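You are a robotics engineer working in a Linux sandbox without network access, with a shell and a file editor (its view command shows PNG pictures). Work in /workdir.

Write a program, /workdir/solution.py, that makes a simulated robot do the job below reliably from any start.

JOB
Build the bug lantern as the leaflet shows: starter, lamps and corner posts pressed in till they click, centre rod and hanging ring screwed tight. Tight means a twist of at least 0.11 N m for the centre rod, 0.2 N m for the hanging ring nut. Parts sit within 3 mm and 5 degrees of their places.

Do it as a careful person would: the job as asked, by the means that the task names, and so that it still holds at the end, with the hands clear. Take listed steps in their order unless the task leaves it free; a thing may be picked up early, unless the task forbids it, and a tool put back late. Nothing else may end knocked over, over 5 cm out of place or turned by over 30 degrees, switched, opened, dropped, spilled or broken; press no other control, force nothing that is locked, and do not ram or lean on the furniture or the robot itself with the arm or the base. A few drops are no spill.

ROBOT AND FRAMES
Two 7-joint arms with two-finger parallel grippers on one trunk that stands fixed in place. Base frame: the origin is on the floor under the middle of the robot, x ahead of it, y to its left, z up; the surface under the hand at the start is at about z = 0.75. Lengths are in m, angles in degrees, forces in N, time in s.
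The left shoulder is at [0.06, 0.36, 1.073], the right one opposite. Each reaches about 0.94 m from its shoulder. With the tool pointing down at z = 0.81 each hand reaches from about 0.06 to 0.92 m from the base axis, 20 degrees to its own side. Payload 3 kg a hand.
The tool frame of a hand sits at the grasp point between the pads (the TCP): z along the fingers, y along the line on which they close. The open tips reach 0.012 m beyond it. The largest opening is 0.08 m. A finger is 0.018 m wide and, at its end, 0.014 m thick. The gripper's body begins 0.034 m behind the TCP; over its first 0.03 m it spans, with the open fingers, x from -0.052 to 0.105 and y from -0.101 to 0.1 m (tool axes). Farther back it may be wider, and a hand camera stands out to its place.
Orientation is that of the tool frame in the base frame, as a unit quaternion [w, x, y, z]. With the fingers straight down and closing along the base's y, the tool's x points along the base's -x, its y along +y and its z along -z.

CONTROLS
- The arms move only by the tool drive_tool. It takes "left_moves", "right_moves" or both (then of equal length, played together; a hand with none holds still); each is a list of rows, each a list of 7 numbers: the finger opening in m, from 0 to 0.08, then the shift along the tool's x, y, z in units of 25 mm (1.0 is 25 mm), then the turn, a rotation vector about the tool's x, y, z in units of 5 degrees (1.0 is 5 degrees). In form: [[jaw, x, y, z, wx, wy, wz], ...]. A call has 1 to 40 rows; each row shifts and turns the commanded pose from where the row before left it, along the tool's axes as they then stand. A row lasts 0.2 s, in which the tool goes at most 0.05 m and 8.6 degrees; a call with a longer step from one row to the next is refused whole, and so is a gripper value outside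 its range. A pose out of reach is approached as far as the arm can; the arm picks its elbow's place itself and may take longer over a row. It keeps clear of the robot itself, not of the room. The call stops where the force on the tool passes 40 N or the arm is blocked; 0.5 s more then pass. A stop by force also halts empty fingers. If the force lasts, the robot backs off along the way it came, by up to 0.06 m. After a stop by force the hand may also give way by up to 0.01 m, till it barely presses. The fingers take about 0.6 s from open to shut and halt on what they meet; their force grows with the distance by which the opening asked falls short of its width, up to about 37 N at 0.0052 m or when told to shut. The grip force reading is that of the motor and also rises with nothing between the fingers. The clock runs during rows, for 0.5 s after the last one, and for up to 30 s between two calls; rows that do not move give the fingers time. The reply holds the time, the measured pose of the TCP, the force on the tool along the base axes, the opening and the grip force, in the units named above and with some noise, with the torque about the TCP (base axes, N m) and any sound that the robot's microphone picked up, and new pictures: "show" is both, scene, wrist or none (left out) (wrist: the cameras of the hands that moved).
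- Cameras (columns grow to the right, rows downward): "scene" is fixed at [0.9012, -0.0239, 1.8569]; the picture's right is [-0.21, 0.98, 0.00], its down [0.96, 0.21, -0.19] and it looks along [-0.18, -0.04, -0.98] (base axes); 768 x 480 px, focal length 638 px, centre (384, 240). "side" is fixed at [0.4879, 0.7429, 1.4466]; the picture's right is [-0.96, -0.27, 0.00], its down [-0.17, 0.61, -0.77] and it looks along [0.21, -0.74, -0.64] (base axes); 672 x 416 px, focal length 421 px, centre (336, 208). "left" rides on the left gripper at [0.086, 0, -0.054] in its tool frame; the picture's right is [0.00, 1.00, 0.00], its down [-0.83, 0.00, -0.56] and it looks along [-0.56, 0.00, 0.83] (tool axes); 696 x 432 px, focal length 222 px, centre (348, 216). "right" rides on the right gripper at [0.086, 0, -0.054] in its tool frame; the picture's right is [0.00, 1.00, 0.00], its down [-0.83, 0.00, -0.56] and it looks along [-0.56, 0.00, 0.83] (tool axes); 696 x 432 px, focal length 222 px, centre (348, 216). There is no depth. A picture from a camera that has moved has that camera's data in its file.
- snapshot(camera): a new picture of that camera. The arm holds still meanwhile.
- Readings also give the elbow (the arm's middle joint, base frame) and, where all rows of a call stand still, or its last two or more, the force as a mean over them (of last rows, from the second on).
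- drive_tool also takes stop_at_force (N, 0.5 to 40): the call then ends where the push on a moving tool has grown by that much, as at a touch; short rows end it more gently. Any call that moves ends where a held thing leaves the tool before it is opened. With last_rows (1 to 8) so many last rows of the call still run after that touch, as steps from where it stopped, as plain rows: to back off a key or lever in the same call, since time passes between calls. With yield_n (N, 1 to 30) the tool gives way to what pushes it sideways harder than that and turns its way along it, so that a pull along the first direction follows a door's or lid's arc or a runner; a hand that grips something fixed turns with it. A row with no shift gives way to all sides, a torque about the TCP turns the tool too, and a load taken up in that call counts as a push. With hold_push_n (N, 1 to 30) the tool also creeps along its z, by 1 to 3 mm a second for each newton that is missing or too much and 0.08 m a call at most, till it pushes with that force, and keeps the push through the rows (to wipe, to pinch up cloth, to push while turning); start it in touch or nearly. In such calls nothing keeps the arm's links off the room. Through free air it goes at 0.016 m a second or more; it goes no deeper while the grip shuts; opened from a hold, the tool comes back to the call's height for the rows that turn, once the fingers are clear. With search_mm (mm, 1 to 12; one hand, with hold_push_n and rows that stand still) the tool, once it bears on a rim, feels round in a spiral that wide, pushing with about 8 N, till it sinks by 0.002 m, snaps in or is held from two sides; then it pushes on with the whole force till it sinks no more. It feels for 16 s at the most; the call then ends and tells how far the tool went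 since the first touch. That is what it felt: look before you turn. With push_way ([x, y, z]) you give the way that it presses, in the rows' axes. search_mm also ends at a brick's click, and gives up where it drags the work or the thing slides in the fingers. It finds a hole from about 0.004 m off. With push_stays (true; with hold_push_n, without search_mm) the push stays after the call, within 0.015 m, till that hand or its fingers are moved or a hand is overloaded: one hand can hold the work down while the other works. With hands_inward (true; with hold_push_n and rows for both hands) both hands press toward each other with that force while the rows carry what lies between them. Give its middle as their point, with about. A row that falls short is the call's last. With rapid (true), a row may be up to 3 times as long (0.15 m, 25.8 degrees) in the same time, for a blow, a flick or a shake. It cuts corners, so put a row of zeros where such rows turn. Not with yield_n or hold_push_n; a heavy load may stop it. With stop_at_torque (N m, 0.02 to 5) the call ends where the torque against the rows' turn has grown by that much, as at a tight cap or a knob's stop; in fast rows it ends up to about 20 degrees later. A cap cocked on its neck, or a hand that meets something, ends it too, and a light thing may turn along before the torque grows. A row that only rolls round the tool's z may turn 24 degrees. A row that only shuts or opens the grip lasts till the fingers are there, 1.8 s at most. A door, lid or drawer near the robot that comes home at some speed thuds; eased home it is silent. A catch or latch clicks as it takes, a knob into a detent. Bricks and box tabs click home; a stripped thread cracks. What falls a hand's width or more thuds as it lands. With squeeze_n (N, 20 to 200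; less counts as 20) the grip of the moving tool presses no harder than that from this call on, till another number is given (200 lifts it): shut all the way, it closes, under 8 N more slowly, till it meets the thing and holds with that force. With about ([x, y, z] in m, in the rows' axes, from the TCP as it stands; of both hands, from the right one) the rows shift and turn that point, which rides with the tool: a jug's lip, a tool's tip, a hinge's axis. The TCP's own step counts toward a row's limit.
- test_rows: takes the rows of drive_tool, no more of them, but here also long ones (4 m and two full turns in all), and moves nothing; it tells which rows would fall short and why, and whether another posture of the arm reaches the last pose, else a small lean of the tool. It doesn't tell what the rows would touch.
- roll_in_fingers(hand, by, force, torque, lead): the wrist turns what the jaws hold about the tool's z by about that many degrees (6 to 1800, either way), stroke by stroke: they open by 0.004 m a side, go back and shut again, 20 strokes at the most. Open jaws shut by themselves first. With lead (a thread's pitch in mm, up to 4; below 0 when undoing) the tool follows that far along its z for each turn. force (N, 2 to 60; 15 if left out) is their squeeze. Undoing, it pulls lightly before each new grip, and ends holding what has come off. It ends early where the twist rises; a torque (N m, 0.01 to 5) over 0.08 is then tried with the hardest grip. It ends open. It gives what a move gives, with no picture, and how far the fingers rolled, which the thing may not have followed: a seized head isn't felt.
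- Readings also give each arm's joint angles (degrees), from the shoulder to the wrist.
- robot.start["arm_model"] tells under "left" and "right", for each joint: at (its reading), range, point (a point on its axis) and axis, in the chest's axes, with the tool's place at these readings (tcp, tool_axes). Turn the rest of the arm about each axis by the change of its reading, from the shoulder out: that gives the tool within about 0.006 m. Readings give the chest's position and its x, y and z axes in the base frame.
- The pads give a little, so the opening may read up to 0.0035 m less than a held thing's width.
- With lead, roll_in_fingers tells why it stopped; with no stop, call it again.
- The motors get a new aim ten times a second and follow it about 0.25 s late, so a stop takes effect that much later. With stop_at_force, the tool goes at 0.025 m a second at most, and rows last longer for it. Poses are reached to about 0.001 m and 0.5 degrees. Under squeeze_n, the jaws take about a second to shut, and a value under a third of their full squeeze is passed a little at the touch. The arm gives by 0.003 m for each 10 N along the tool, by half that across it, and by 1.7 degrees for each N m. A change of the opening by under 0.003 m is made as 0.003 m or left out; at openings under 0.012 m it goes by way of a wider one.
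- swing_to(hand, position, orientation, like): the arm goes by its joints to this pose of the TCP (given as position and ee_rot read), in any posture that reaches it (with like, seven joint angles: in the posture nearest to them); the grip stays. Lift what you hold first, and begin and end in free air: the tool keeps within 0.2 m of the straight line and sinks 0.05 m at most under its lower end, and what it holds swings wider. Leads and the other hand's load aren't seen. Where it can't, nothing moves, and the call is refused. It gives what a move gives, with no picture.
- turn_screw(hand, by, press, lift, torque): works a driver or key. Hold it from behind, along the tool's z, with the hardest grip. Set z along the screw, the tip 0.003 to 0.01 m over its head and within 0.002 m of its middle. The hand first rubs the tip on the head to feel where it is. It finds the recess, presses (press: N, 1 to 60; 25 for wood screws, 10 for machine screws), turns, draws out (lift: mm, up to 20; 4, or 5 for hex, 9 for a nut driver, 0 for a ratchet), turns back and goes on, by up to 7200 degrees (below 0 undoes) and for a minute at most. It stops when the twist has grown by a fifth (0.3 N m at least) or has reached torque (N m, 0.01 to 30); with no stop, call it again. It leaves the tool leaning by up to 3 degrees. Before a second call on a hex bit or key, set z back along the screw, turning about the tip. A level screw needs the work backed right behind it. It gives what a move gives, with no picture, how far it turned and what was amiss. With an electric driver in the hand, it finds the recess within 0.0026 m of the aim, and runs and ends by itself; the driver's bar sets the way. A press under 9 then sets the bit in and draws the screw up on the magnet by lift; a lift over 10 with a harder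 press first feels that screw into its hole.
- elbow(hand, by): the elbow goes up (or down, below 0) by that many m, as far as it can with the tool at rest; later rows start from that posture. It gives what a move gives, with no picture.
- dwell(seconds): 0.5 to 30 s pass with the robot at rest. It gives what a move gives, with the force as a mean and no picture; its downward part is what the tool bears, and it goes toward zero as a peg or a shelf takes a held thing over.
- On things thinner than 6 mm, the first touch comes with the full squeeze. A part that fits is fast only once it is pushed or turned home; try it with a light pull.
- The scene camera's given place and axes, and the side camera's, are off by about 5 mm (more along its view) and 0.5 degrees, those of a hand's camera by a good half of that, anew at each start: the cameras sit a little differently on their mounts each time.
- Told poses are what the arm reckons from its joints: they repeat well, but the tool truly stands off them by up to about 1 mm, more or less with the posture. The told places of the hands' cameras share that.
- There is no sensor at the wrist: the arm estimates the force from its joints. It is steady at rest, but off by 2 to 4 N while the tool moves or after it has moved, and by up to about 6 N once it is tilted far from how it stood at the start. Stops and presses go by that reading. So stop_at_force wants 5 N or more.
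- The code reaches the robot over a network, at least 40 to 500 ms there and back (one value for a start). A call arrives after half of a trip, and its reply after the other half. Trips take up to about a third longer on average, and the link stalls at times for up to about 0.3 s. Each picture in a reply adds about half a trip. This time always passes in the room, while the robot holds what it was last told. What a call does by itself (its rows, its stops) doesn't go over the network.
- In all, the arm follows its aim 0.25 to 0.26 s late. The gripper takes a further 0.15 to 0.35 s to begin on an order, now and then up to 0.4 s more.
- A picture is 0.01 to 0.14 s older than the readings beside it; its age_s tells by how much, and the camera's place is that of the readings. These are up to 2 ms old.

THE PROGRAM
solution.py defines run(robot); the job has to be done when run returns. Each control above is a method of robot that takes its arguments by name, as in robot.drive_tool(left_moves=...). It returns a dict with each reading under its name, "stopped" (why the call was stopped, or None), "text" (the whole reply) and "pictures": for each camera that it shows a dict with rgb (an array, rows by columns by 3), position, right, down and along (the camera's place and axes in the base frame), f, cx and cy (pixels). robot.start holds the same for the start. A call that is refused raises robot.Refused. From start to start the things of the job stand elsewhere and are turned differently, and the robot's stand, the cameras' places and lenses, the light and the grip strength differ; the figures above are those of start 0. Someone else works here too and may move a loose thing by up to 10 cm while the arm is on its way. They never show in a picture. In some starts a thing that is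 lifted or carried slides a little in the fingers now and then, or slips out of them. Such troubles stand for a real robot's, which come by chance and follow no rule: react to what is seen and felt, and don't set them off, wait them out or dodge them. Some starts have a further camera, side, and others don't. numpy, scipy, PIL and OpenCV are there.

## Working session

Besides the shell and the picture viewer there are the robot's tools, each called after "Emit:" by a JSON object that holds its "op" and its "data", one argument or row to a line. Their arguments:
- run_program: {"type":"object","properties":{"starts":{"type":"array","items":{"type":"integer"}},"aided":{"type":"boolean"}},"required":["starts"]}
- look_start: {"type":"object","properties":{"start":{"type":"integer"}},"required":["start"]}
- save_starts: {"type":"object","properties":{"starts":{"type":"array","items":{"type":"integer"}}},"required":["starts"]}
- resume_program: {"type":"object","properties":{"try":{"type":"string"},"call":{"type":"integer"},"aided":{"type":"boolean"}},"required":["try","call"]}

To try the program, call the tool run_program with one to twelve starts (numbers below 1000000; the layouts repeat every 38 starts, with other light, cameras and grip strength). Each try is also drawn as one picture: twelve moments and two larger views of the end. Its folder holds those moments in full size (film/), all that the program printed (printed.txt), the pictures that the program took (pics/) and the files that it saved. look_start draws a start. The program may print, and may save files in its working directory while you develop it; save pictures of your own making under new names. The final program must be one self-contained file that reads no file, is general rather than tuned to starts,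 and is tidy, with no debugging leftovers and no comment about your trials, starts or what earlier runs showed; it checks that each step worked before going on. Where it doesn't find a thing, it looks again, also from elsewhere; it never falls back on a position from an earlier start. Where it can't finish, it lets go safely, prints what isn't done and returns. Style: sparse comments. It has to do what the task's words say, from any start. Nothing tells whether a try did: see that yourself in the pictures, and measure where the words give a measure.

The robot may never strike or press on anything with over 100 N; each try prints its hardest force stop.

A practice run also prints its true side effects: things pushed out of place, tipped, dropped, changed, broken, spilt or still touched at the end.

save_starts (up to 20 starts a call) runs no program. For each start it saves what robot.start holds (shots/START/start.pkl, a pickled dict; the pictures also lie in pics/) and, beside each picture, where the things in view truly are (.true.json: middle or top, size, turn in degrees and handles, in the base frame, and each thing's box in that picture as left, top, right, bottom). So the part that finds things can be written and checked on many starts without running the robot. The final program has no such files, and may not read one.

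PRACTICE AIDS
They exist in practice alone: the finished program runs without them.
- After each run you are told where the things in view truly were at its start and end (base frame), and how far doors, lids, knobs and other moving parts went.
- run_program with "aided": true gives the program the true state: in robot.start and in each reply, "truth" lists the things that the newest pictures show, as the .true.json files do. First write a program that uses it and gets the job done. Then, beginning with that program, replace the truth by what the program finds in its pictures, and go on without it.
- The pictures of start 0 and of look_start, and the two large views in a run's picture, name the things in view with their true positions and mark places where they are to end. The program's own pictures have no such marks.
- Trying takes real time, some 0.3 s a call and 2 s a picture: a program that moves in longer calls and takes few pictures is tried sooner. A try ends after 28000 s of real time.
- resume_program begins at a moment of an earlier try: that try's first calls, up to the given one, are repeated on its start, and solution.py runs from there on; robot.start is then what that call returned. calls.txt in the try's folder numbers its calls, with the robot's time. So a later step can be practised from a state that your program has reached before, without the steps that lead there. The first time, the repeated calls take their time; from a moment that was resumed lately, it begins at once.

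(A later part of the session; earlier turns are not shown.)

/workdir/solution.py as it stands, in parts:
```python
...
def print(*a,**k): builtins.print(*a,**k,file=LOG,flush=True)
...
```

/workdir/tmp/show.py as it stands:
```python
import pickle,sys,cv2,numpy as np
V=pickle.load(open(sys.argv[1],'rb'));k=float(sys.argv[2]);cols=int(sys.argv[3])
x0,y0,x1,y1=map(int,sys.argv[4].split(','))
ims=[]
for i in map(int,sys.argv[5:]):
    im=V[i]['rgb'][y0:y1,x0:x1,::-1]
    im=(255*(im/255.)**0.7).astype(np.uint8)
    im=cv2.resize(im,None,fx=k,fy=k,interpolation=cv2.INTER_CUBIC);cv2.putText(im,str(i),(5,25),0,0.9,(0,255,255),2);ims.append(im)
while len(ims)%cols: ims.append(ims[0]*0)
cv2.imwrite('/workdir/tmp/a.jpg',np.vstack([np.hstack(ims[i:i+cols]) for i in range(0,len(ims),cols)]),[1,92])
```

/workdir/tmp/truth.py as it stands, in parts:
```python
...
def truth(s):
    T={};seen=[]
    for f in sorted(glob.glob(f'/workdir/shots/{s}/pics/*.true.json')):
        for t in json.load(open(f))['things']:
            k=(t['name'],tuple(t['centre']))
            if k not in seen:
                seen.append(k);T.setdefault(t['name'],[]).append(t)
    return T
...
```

View /workdir/start0/pics/000_scene.png

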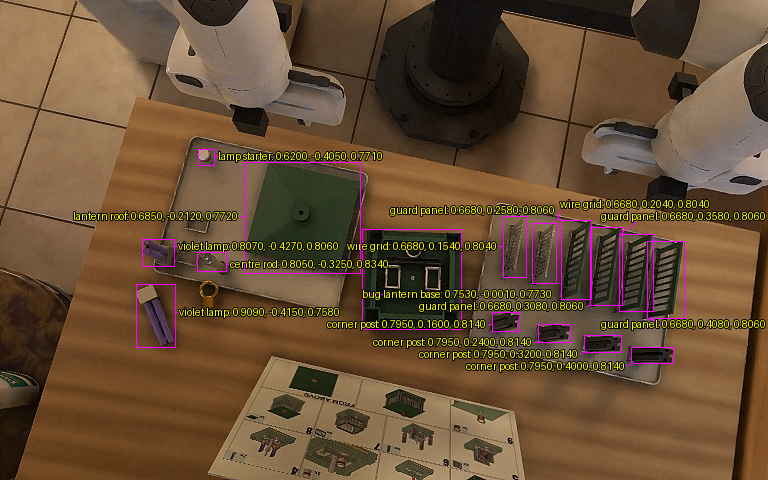

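```bash
cd /workdir; cat solution.py | sed -n '75,260p'; for s in 3 41 79 117 193 231; do python3 -c "
import pickle
V=pickle.load(open('runs/009_start$s/views.pkl','rb'));print($s,[(i,v['h'],v['tag']) for i,v in enumerate(V)])"; done
```

```text
            J=np.r_[np.cross(W,x-P).T,0.3*W.T]
            for k in range(2):
                d=J.T@np.linalg.solve(J@J.T+1e-4*np.eye(6),e)
                bad=((q+d<lo)&(q<=lo+1e-6))|((q+d>hi)&(q>=hi-1e-6))
                if not bad.any():break
                J=J*(~bad)
            q=np.clip(q+d*min(1,0.3/(np.abs(d).max()+1e-9)),lo,hi)
        return q,np.linalg.norm(e)
YAW=-91.3;B=np.array([0.6928,0.0555,0.75])
def W(x,y,z): return B+Rz(YAW)@np.array([x,y,z])/1000
RB=Rz(YAW+90)@DOWN
def call(b,h,name,**k):
    b.last=getattr(b.r,name)(hand=h,**k);print(name,k);b.rep(h);b.cmd[h]=b.pose(h)
def tr(b,n): print([(t['centre'],t['yaw'],t['tilt']) for t in b.truth(n)])
def steps(b,h,n,dz=0.001,fmax=36):
    for i in range(n):
        b.go(h,d=[0,0,-dz],still=1)
        if b.last['stopped'] or abs(b.last[h+'_wrist_force'][2])>fmax: break
def watch(b,h):
    s=1 if h=='left' else -1
    b.go(h,[0.62,0.056+s*0.23,1.05],DOWN,quiet=True)
    b.go(h,[0.68,0.056+s*0.21,0.97 if s>0 else 1.0],Rz(-90*s)@Ry(-20)@DOWN,quiet=True)
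def rod(b):
    h='right';watch(b,'left')
    b.go(h,[0.805,-0.275,1.0],DOWN,jaw=0.03);b.go(h,[0.805,-0.275,0.90],still=2);b.snap(h)
    b.go(h,[0.805,-0.275,0.865],stop_at_force=6);b.snap(h)
    b.go(h,[0.805,-0.275,max(0.884,b.pose(h)[0][2]+0.004)],still=1);z0=b.pose(h)[0][2]-0.754
    b.go(h,jaw=0,still=2);b.snap(h)
    b.go(h,d=[0,0,0.08]);b.go(h,[*B[:2],0.81+z0],still=3);b.snap(h);b.snap('left');tr(b,'centre rod')
    b.go(h,[*B[:2],0.77+z0],stop_at_force=6);b.snap(h);b.snap('left');tr(b,'centre rod');print('z0',z0)
    b.go(h,still=10,hold_push_n=8,search_mm=4);b.snap('left');tr(b,'centre rod')
    for i in range(4):
        call(b,h,'roll_in_fingers',by=360 if i==0 else 1080,lead=1.0,torque=0.14,force=20);b.snap('left');tr(b,'centre rod');tr(b,'bug lantern base')
        if 'twist' in b.last['text'] and i>1: break
    b.go(h,jaw=0,still=2)
    for i in range(5): b.go(h,R=Rz(-8)@b.cmd[h][1],still=2)
    b.go(h,d=[0,0,0.004],still=2);b.snap('left');tr(b,'centre rod');tr(b,'bug lantern base')
def starter(b):
    h='right';watch(b,'left')
    b.go(h,[0.62,-0.355,0.95],DOWN,jaw=0.04);b.go(h,[0.62,-0.355,0.786],still=2)
    b.go(h,jaw=0,still=2);b.snap(h)
    b.go(h,d=[0,0,0.1]);p=W(0,-48,0);b.go(h,[*p[:2],0.88]);b.go(h,[*p[:2],0.828],still=3);b.snap(h)
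    steps(b,h,3,0.003,10);steps(b,h,22);b.snap(h);b.snap('left');tr(b,'lamp starter')
    b.go(h,d=[0,0,0.003],still=2);b.go(h,d=[0,0,0.003],still=2);b.go(h,d=[0,0,0.003],still=2);tr(b,'lamp starter');tr(b,'bug lantern base')
    b.go(h,jaw=0.03,still=1);b.go(h,d=[0,0,0.1]);b.snap(h);tr(b,'lamp starter')
def post(b):
    h='left';watch(b,'right')
    for y,(cx,cy) in ((0.21,(-65,65)),(0.29,(-65,-65))):
        b.go(h,[0.795,y,0.98],DOWN,jaw=0.04);b.go(h,[0.795,y,0.862],still=2)
        b.go(h,jaw=0,still=2);b.snap(h)
        b.go(h,d=[0,0,0.13],still=1);p=W(cx,cy,0);b.go(h,[*p[:2],0.99],RB);b.go(h,[*p[:2],0.91],still=3);b.snap(h);b.snap('right');tr(b,'corner post')
        if y==0.21: steps(b,h,5,0.003,10);steps(b,h,20)
        else:
            b.go(h,d=[0,0,-0.035],stop_at_force=6);b.go(h,still=10,hold_push_n=30,search_mm=3)
        b.snap('right');tr(b,'corner post');tr(b,'bug lantern base')
        b.go(h,jaw=0.035,still=1);b.go(h,d=[0,0,0.1])
    b.go(h,[0.668,0.308,0.98],DOWN,jaw=0.03);b.go(h,[0.668,0.308,0.85],still=2)
    b.go(h,jaw=0,still=2);b.snap(h)
    b.go(h,d=[0,0,0.16]);p=W(-65,0,0);b.go(h,[*p[:2],1.01],RB);b.go(h,[*p[:2],0.996],still=3);b.snap(h);b.snap('right');tr(b,'guard panel')
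    b.go(h,d=[0,0,-0.12],stop_at_force=6);b.snap(h);b.snap('right')
    if b.pose(h)[0][2]>0.95:
        b.go(h,still=10,hold_push_n=8,search_mm=3);b.snap(h);b.snap('right');b.go(h,[*b.cmd[h][0][:2],0.875],stop_at_force=8)
    tr(b,'guard panel');b.go(h,jaw=0.02,still=1);b.go(h,d=[0,0,0.1]);b.snap(h);tr(b,'guard panel')
def grid(b):
    h='left';watch(b,'right')
    b.go(h,[0.668,0.204,0.98],DOWN,jaw=0.03);b.go(h,[0.668,0.204,0.848],still=2)
    b.go(h,jaw=0,still=2);b.snap(h)
    b.go(h,d=[0,0,0.13]);p=W(0,28,0);b.go(h,[*p[:2],0.98],Rz(-90)@RB);b.go(h,[*p[:2],0.895],still=3);b.snap(h);b.snap('right');tr(b,'wire grid')
    steps(b,h,12,0.003,15);b.snap('right');tr(b,'wire grid')
    b.go(h,jaw=0.02,still=1);b.go(h,d=[0,0,0.1]);b.snap(h);tr(b,'wire grid')
def base(b):
    h='right'
    p=W(0,28,0);b.go(h,[*p[:2],0.95],Rz(90)@RB,jaw=0.03);b.go(h,[*p[:2],0.793],stop_at_force=8,still=2);b.go(h,jaw=0,still=2);b.snap(h)
    b.go(h,d=[0,0,0.01],still=4);tr(b,'bug lantern base');b.go(h,d=[0,0,0.12],still=4);tr(b,'bug lantern base');b.snap(h)
    R=Rz(-90)@b.cmd[h][1];q=np.array([0.63,0.056,0])+Rz(-90)@(p-B)
    b.go(h,[q[0],q[1],b.cmd[h][0][2]],R,still=2);b.snap(h)
    b.go(h,d=[0,0,-0.115]);b.go(h,d=[0,0,-0.02],stop_at_force=8);b.go(h,jaw=0.03,still=1);b.go(h,d=[0,0,0.15]);b.snap('scene');tr(b,'bug lantern base')
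def lamp(b):
    h='right'
    c=np.array([0.874,-0.203,0.75])+Rz(-99)@[-0.01,0,0]
    R=Rz(42)@Ry(-30)@DOWN;p=c+[0,0,0.0165]
    b.go(h,[0.7,-0.2,1.05],DOWN);b.go(h,p-0.2*R[:,2]+[0,0,0.05],R);b.go(h,p-0.1*R[:,2]);b.go(h,p-0.03*R[:,2],still=2);b.snap(h)
    b.go(h,p,stop_at_force=8,still=2);b.snap(h)
    for j in (0.06,0.05,0.04,0.03,0.0): b.go(h,jaw=j,still=1);tr(b,'violet lamp')
    b.snap(h);b.go(h,d=-0.05*R[:,2],still=2);b.snap(h);tr(b,'violet lamp')
    b.go(h,d=0.048*R[:,2],still=2);b.go(h,jaw=0.06,still=1);b.go(h,d=-0.15*R[:,2]);tr(b,'violet lamp')
def run(robot):
    b=Bot(robot)
    f={0.0373:rod,0.2331:starter,0.3315:post,0.6739:grid,0.3036:base,0.2808:lamp}.get(robot.start['left_position'][1],rod)
    print(f.__name__)
    try: f(b)
    finally: b.save()
3 [(0, 'right', ''), (1, 'right', ''), (2, 'right', ''), (3, 'right', ''), (4, 'left', ''), (5, 'right', ''), (6, 'left', ''), (7, 'left', ''), (8, 'left', ''), (9, 'left', ''), (10, 'left', ''), (11, 'left', ''), (12, 'left', '')]
41 [(0, 'right', ''), (1, 'right', ''), (2, 'right', ''), (3, 'left', ''), (4, 'right', '')]
79 [(0, 'left', ''), (1, 'left', ''), (2, 'right', ''), (3, 'right', ''), (4, 'left', ''), (5, 'left', ''), (6, 'right', ''), (7, 'right', ''), (8, 'left', ''), (9, 'left', ''), (10, 'right', ''), (11, 'left', ''), (12, 'right', ''), (13, 'left', '')]
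117 [(0, 'left', ''), (1, 'left', ''), (2, 'right', ''), (3, 'right', ''), (4, 'left', '')]
193 [(0, 'right', ''), (1, 'right', ''), (2, 'right', ''), (3, 'scene', '')]
231 [(0, 'right', ''), (1, 'right', ''), (2, 'right', ''), (3, 'right', '')]
```

```bash
cd /workdir; python3 tmp/show.py runs/009_start79/views.pkl 1 2 0,0,696,432 0 1 2 3 8 9 10 12; cp tmp/a.jpg tmp/b.jpg; python3 tmp/show.py runs/009_start3/views.pkl 1 2 0,0,696,432 0 2 3 4 5 6
```

```text
(no output)
```

View /workdir/tmp/b.jpg

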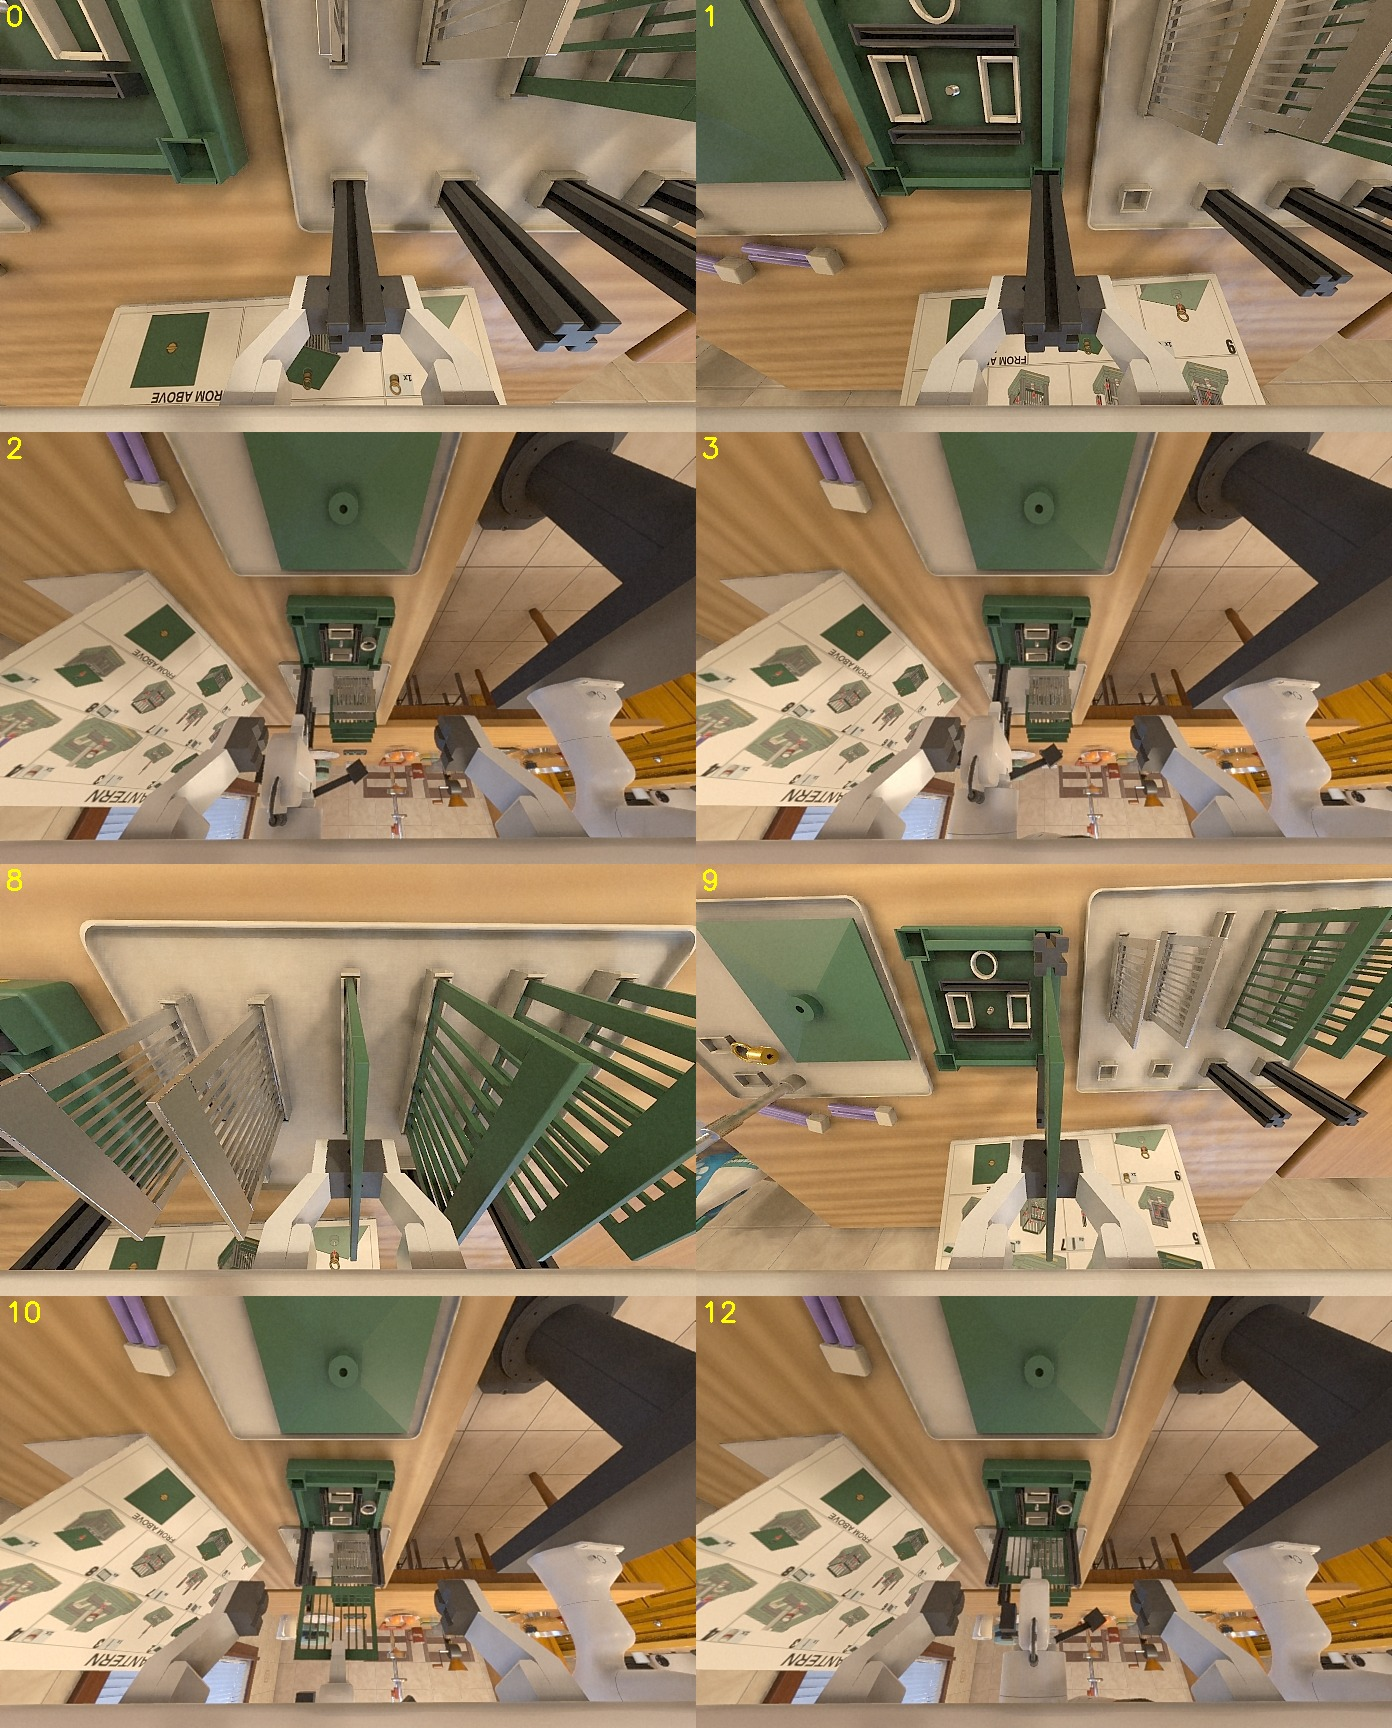

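View /workdir/tmp/a.jpg

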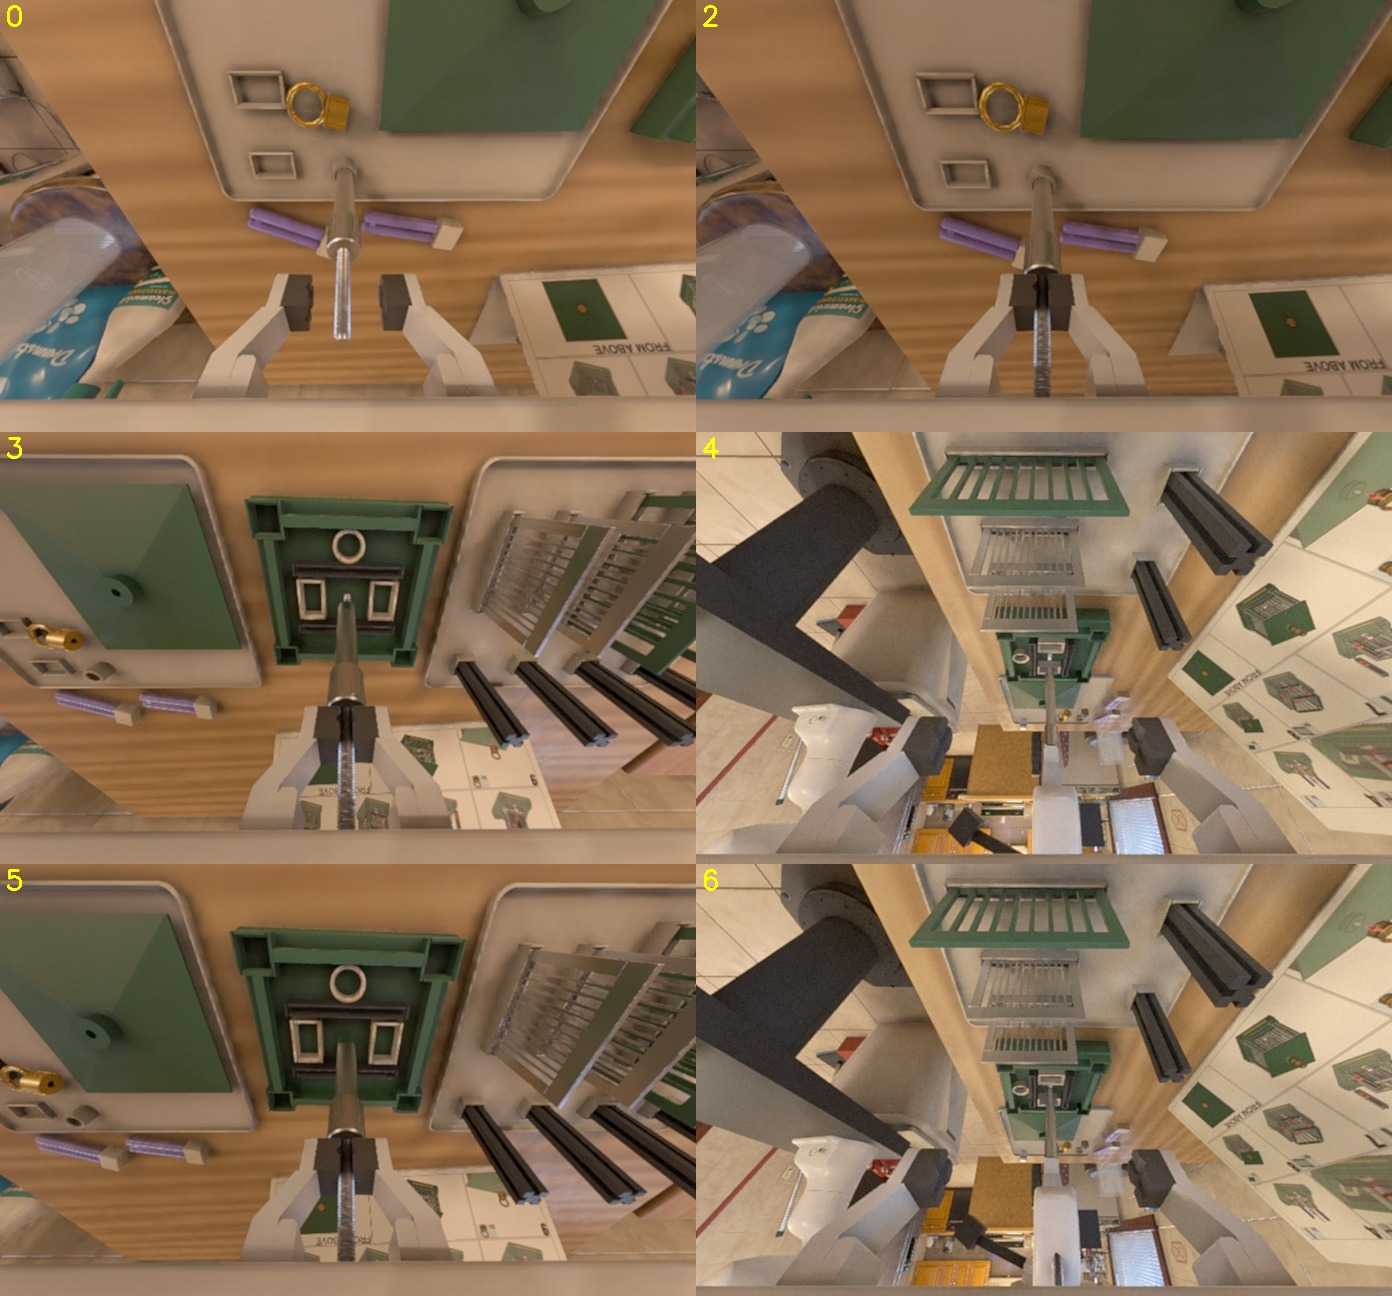

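```bash
cd /workdir; python3 - <<'E'
import pickle,cv2,numpy as np
def g(f,i): return pickle.load(open(f,'rb'))[i]
def c(v,x0,y0,x1,y1,k): 
    im=(255*(v['rgb'][y0:y1,x0:x1,::-1]/255.)**0.7).astype(np.uint8);return cv2.resize(im,None,fx=k,fy=k,interpolation=cv2.INTER_CUBIC)
a=c(g('runs/009_start79/views.pkl',13),190,250,510,432,4)
s=pickle.load(open('shots/1/start.pkl','rb'));b=c(s['pictures']['left'],60,250,380,432,4)
cv2.imwrite('tmp/b.jpg',np.vstack([a,b]),[1,92])
E
python3 tmp/show.py runs/009_start117/views.pkl 1 2 0,0,696,432 0 1 4 3
```

```text
(no output)
```

View /workdir/tmp/b.jpg

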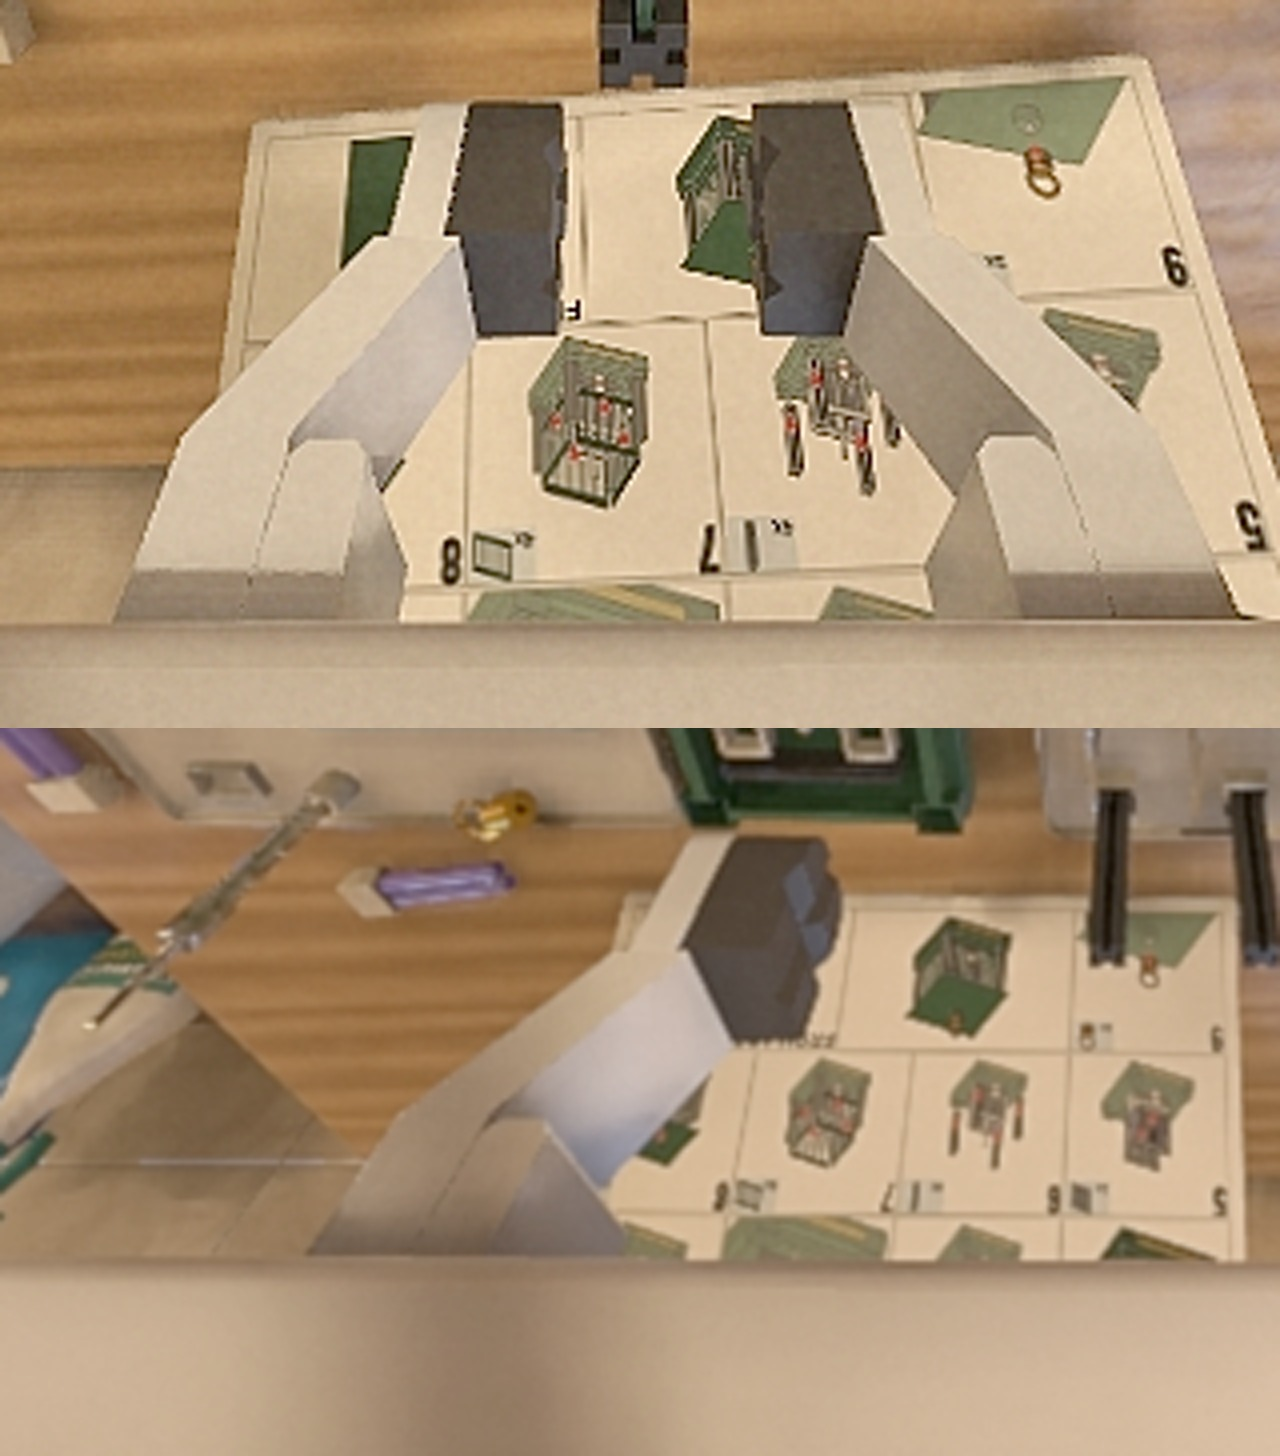

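View /workdir/tmp/a.jpg

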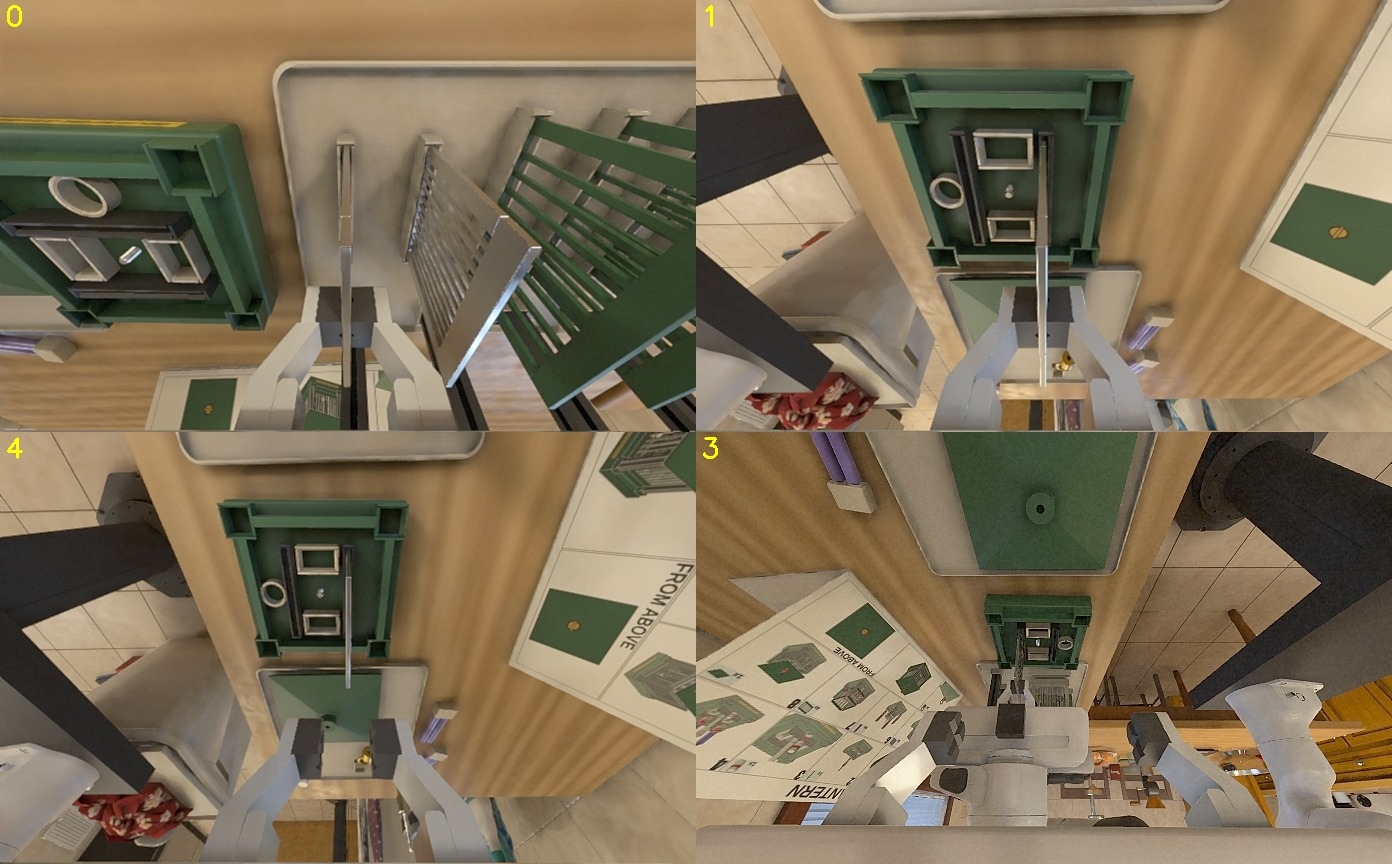

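```bash
cd /workdir; python3 - <<'E'
import pickle,numpy as np
np.set_printoptions(precision=1,suppress=True)
v=pickle.load(open('runs/009_start79/views.pkl','rb'))[13]
print(v['gap'],v['f'],v['cx'],v['cy'],v.keys())
R=v['R'];p=v['p']
C=R.T@np.c_[v['right'],v['down'],v['along']];o=R.T@(v['position']-p)*1000;print(o,np.round(C,4).tolist())
def bp(u,w,x=None,z=None):
    r=C@[(u/4+190-v['cx'])/v['f'],(w/4+250-v['cy'])/v['f'],1]
    return o+r*((x-o[0])/r[0] if x is not None else (z-o[2])/r[2])
for n,u,w,x in [('pad tl',472,103,9),('pad tr',563,103,9),('pad bl',447,233,9),('pad br',560,233,9),('pad far',557,335,-9),('R pad tl',753,103,9),('R tr',845,103,9),('R br',879,233,9),('back',422,103,9),('Rback',895,103,9),('elb o',372,238,10),('elb i',458,238,10),('knee o',182,435,10),('knee i',290,440,10),('knee ii',358,440,10),('base o',133,570,10),('base i',345,570,10)]: print(n,bp(u,w,x))
print(bp(600,625,z=-34))
import glob
for s in (0,1,2,3,4,5):
    d=pickle.load(open(f'shots/{s}/start.pkl','rb'))
    for h in ('left','right'):
        q=d['pictures'][h];print(s,h,q['f'],q['cx'],q['cy'],q['rgb'].shape,end='; ')
    print([ (k,np.round(np.array(q['position'])*1000),round(q['f'])) for k,q in d['pictures'].items() if k in('scene','side')])
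print(d.keys())
E
cat tmp/truth.py; python3 - <<'E'
import sys;sys.path.insert(0,'/workdir/tmp')
from truth import truth
import os;os.chdir('/workdir')
t=truth(0);print(t[0]);print([x for x in t if 'lamp' in x['name']])
E
```

```text
0.0203 222.4 348.0 216.0 dict_keys(['position', 'right', 'down', 'along', 'f', 'cx', 'cy', 'age_s', 'rgb', 'tag', 'h', 'poses', 'truth', 'p', 'R', 'gap', 'q'])
[ 86.5  -0.2 -54.2] [[0.0, -0.8265, -0.563], [1.0, -0.0005, 0.0009], [-0.001, -0.563, 0.8265]]
pad tl [  9.  -17.9  12.5]
pad tr [ 9.  -7.8 12.5]
pad bl [  9.  -17.9  -3.5]
pad br [ 9.  -7.1 -3.5]
pad far [-9.  -8.2 -3.8]
R pad tl [ 9.  13.3 12.4]
R tr [ 9.  23.5 12.4]
R br [ 9.  23.6 -3.5]
back [  9.  -23.4  12.5]
Rback [ 9.  29.1 12.4]
elb o [ 10.  -24.7  -4.6]
elb i [ 10.  -16.6  -4.6]
knee o [ 10.  -35.6 -21.6]
knee i [ 10. -27. -22.]
knee ii [ 10.  -21.6 -22. ]
base o [ 10.  -35.4 -30.4]
base i [ 10.  -20.4 -30.4]
[ 12.1  -2.3 -34. ]
0 left 222.4 348.0 216.0 (432, 696, 3); 0 right 222.4 348.0 216.0 (432, 696, 3); [('scene', array([ 901.,  -24., 1857.]), 638), ('side', array([ 488.,  743., 1447.]), 421)]
1 left 222.4 348.0 216.0 (432, 696, 3); 1 right 222.4 348.0 216.0 (432, 696, 3); [('scene', array([ 452.,  279., 1822.]), 451), ('side', array([ 356.,  949., 1808.]), 568)]
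2 left 222.4 348.0 216.0 (432, 696, 3); 2 right 222.4 348.0 216.0 (432, 696, 3); [('scene', array([ 403., -259., 1816.]), 554), ('side', array([ 968., -470., 1721.]), 345)]
3 left 222.4 348.0 216.0 (432, 696, 3); 3 right 222.4 348.0 216.0 (432, 696, 3); [('scene', array([ 366.,   16., 2178.]), 659), ('side', array([ 500., -685., 1493.]), 421)]
4 left 222.4 348.0 216.0 (432, 696, 3); 4 right 222.4 348.0 216.0 (432, 696, 3); [('scene', array([ 508.,  228., 1823.]), 409), ('side', array([ 577.,  876., 1846.]), 511)]
5 left 222.4 348.0 216.0 (432, 696, 3); 5 right 222.4 348.0 216.0 (432, 696, 3); [('scene', array([ 374.,  543., 1888.]), 579), ('side', array([ 560., -637., 1507.]), 438)]
dict_keys(['stopped', 'text', 'time_s', 'left_position', 'left_ee_rot', 'left_wrist_force', 'left_torque', 'left_finger_gap', 'left_grasp_force', 'left_joint angles', 'left_elbow', 'right_position', 'right_ee_rot', 'right_wrist_force', 'right_torque', 'right_finger_gap', 'right_grasp_force', 'right_joint angles', 'right_elbow', 'chest position', 'chest axes', 'pictures', 'arm_model'])
import json,glob,pickle
def truth(s):
    T={};seen=[]
    for f in sorted(glob.glob(f'/workdir/shots/{s}/pics/*.true.json')):
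        for t in json.load(open(f))['things']:
            k=(t['name'],tuple(t['centre']))
            if k not in seen:
                seen.append(k);T.setdefault(t['name'],[]).append(t)
    return T
if __name__=='__main__':
  for s in range(40):
    T=truth(s)
    f=lambda t:'%.3f,%.3f,%.3f/%d/%d'%(*t['centre'],t['yaw'],t['tilt'])
    g=lambda t:'%.3f,%.3f/%d'%(*t['centre'][:2],t['yaw'])
    print(s,'B',g(T['bug lantern base'][0]),'G',g(min(T['wire grid'],key=lambda t:t['centre'][1])),'R',g(T['lantern roof'][0]),'S',f(T['lamp starter'][0]),'rod',g(T['centre rod'][0]),'L',*[f(t) for t in T['violet lamp']])Traceback (most recent call last):
  File "<stdin>", line 4, in <module>
KeyError: 0
```

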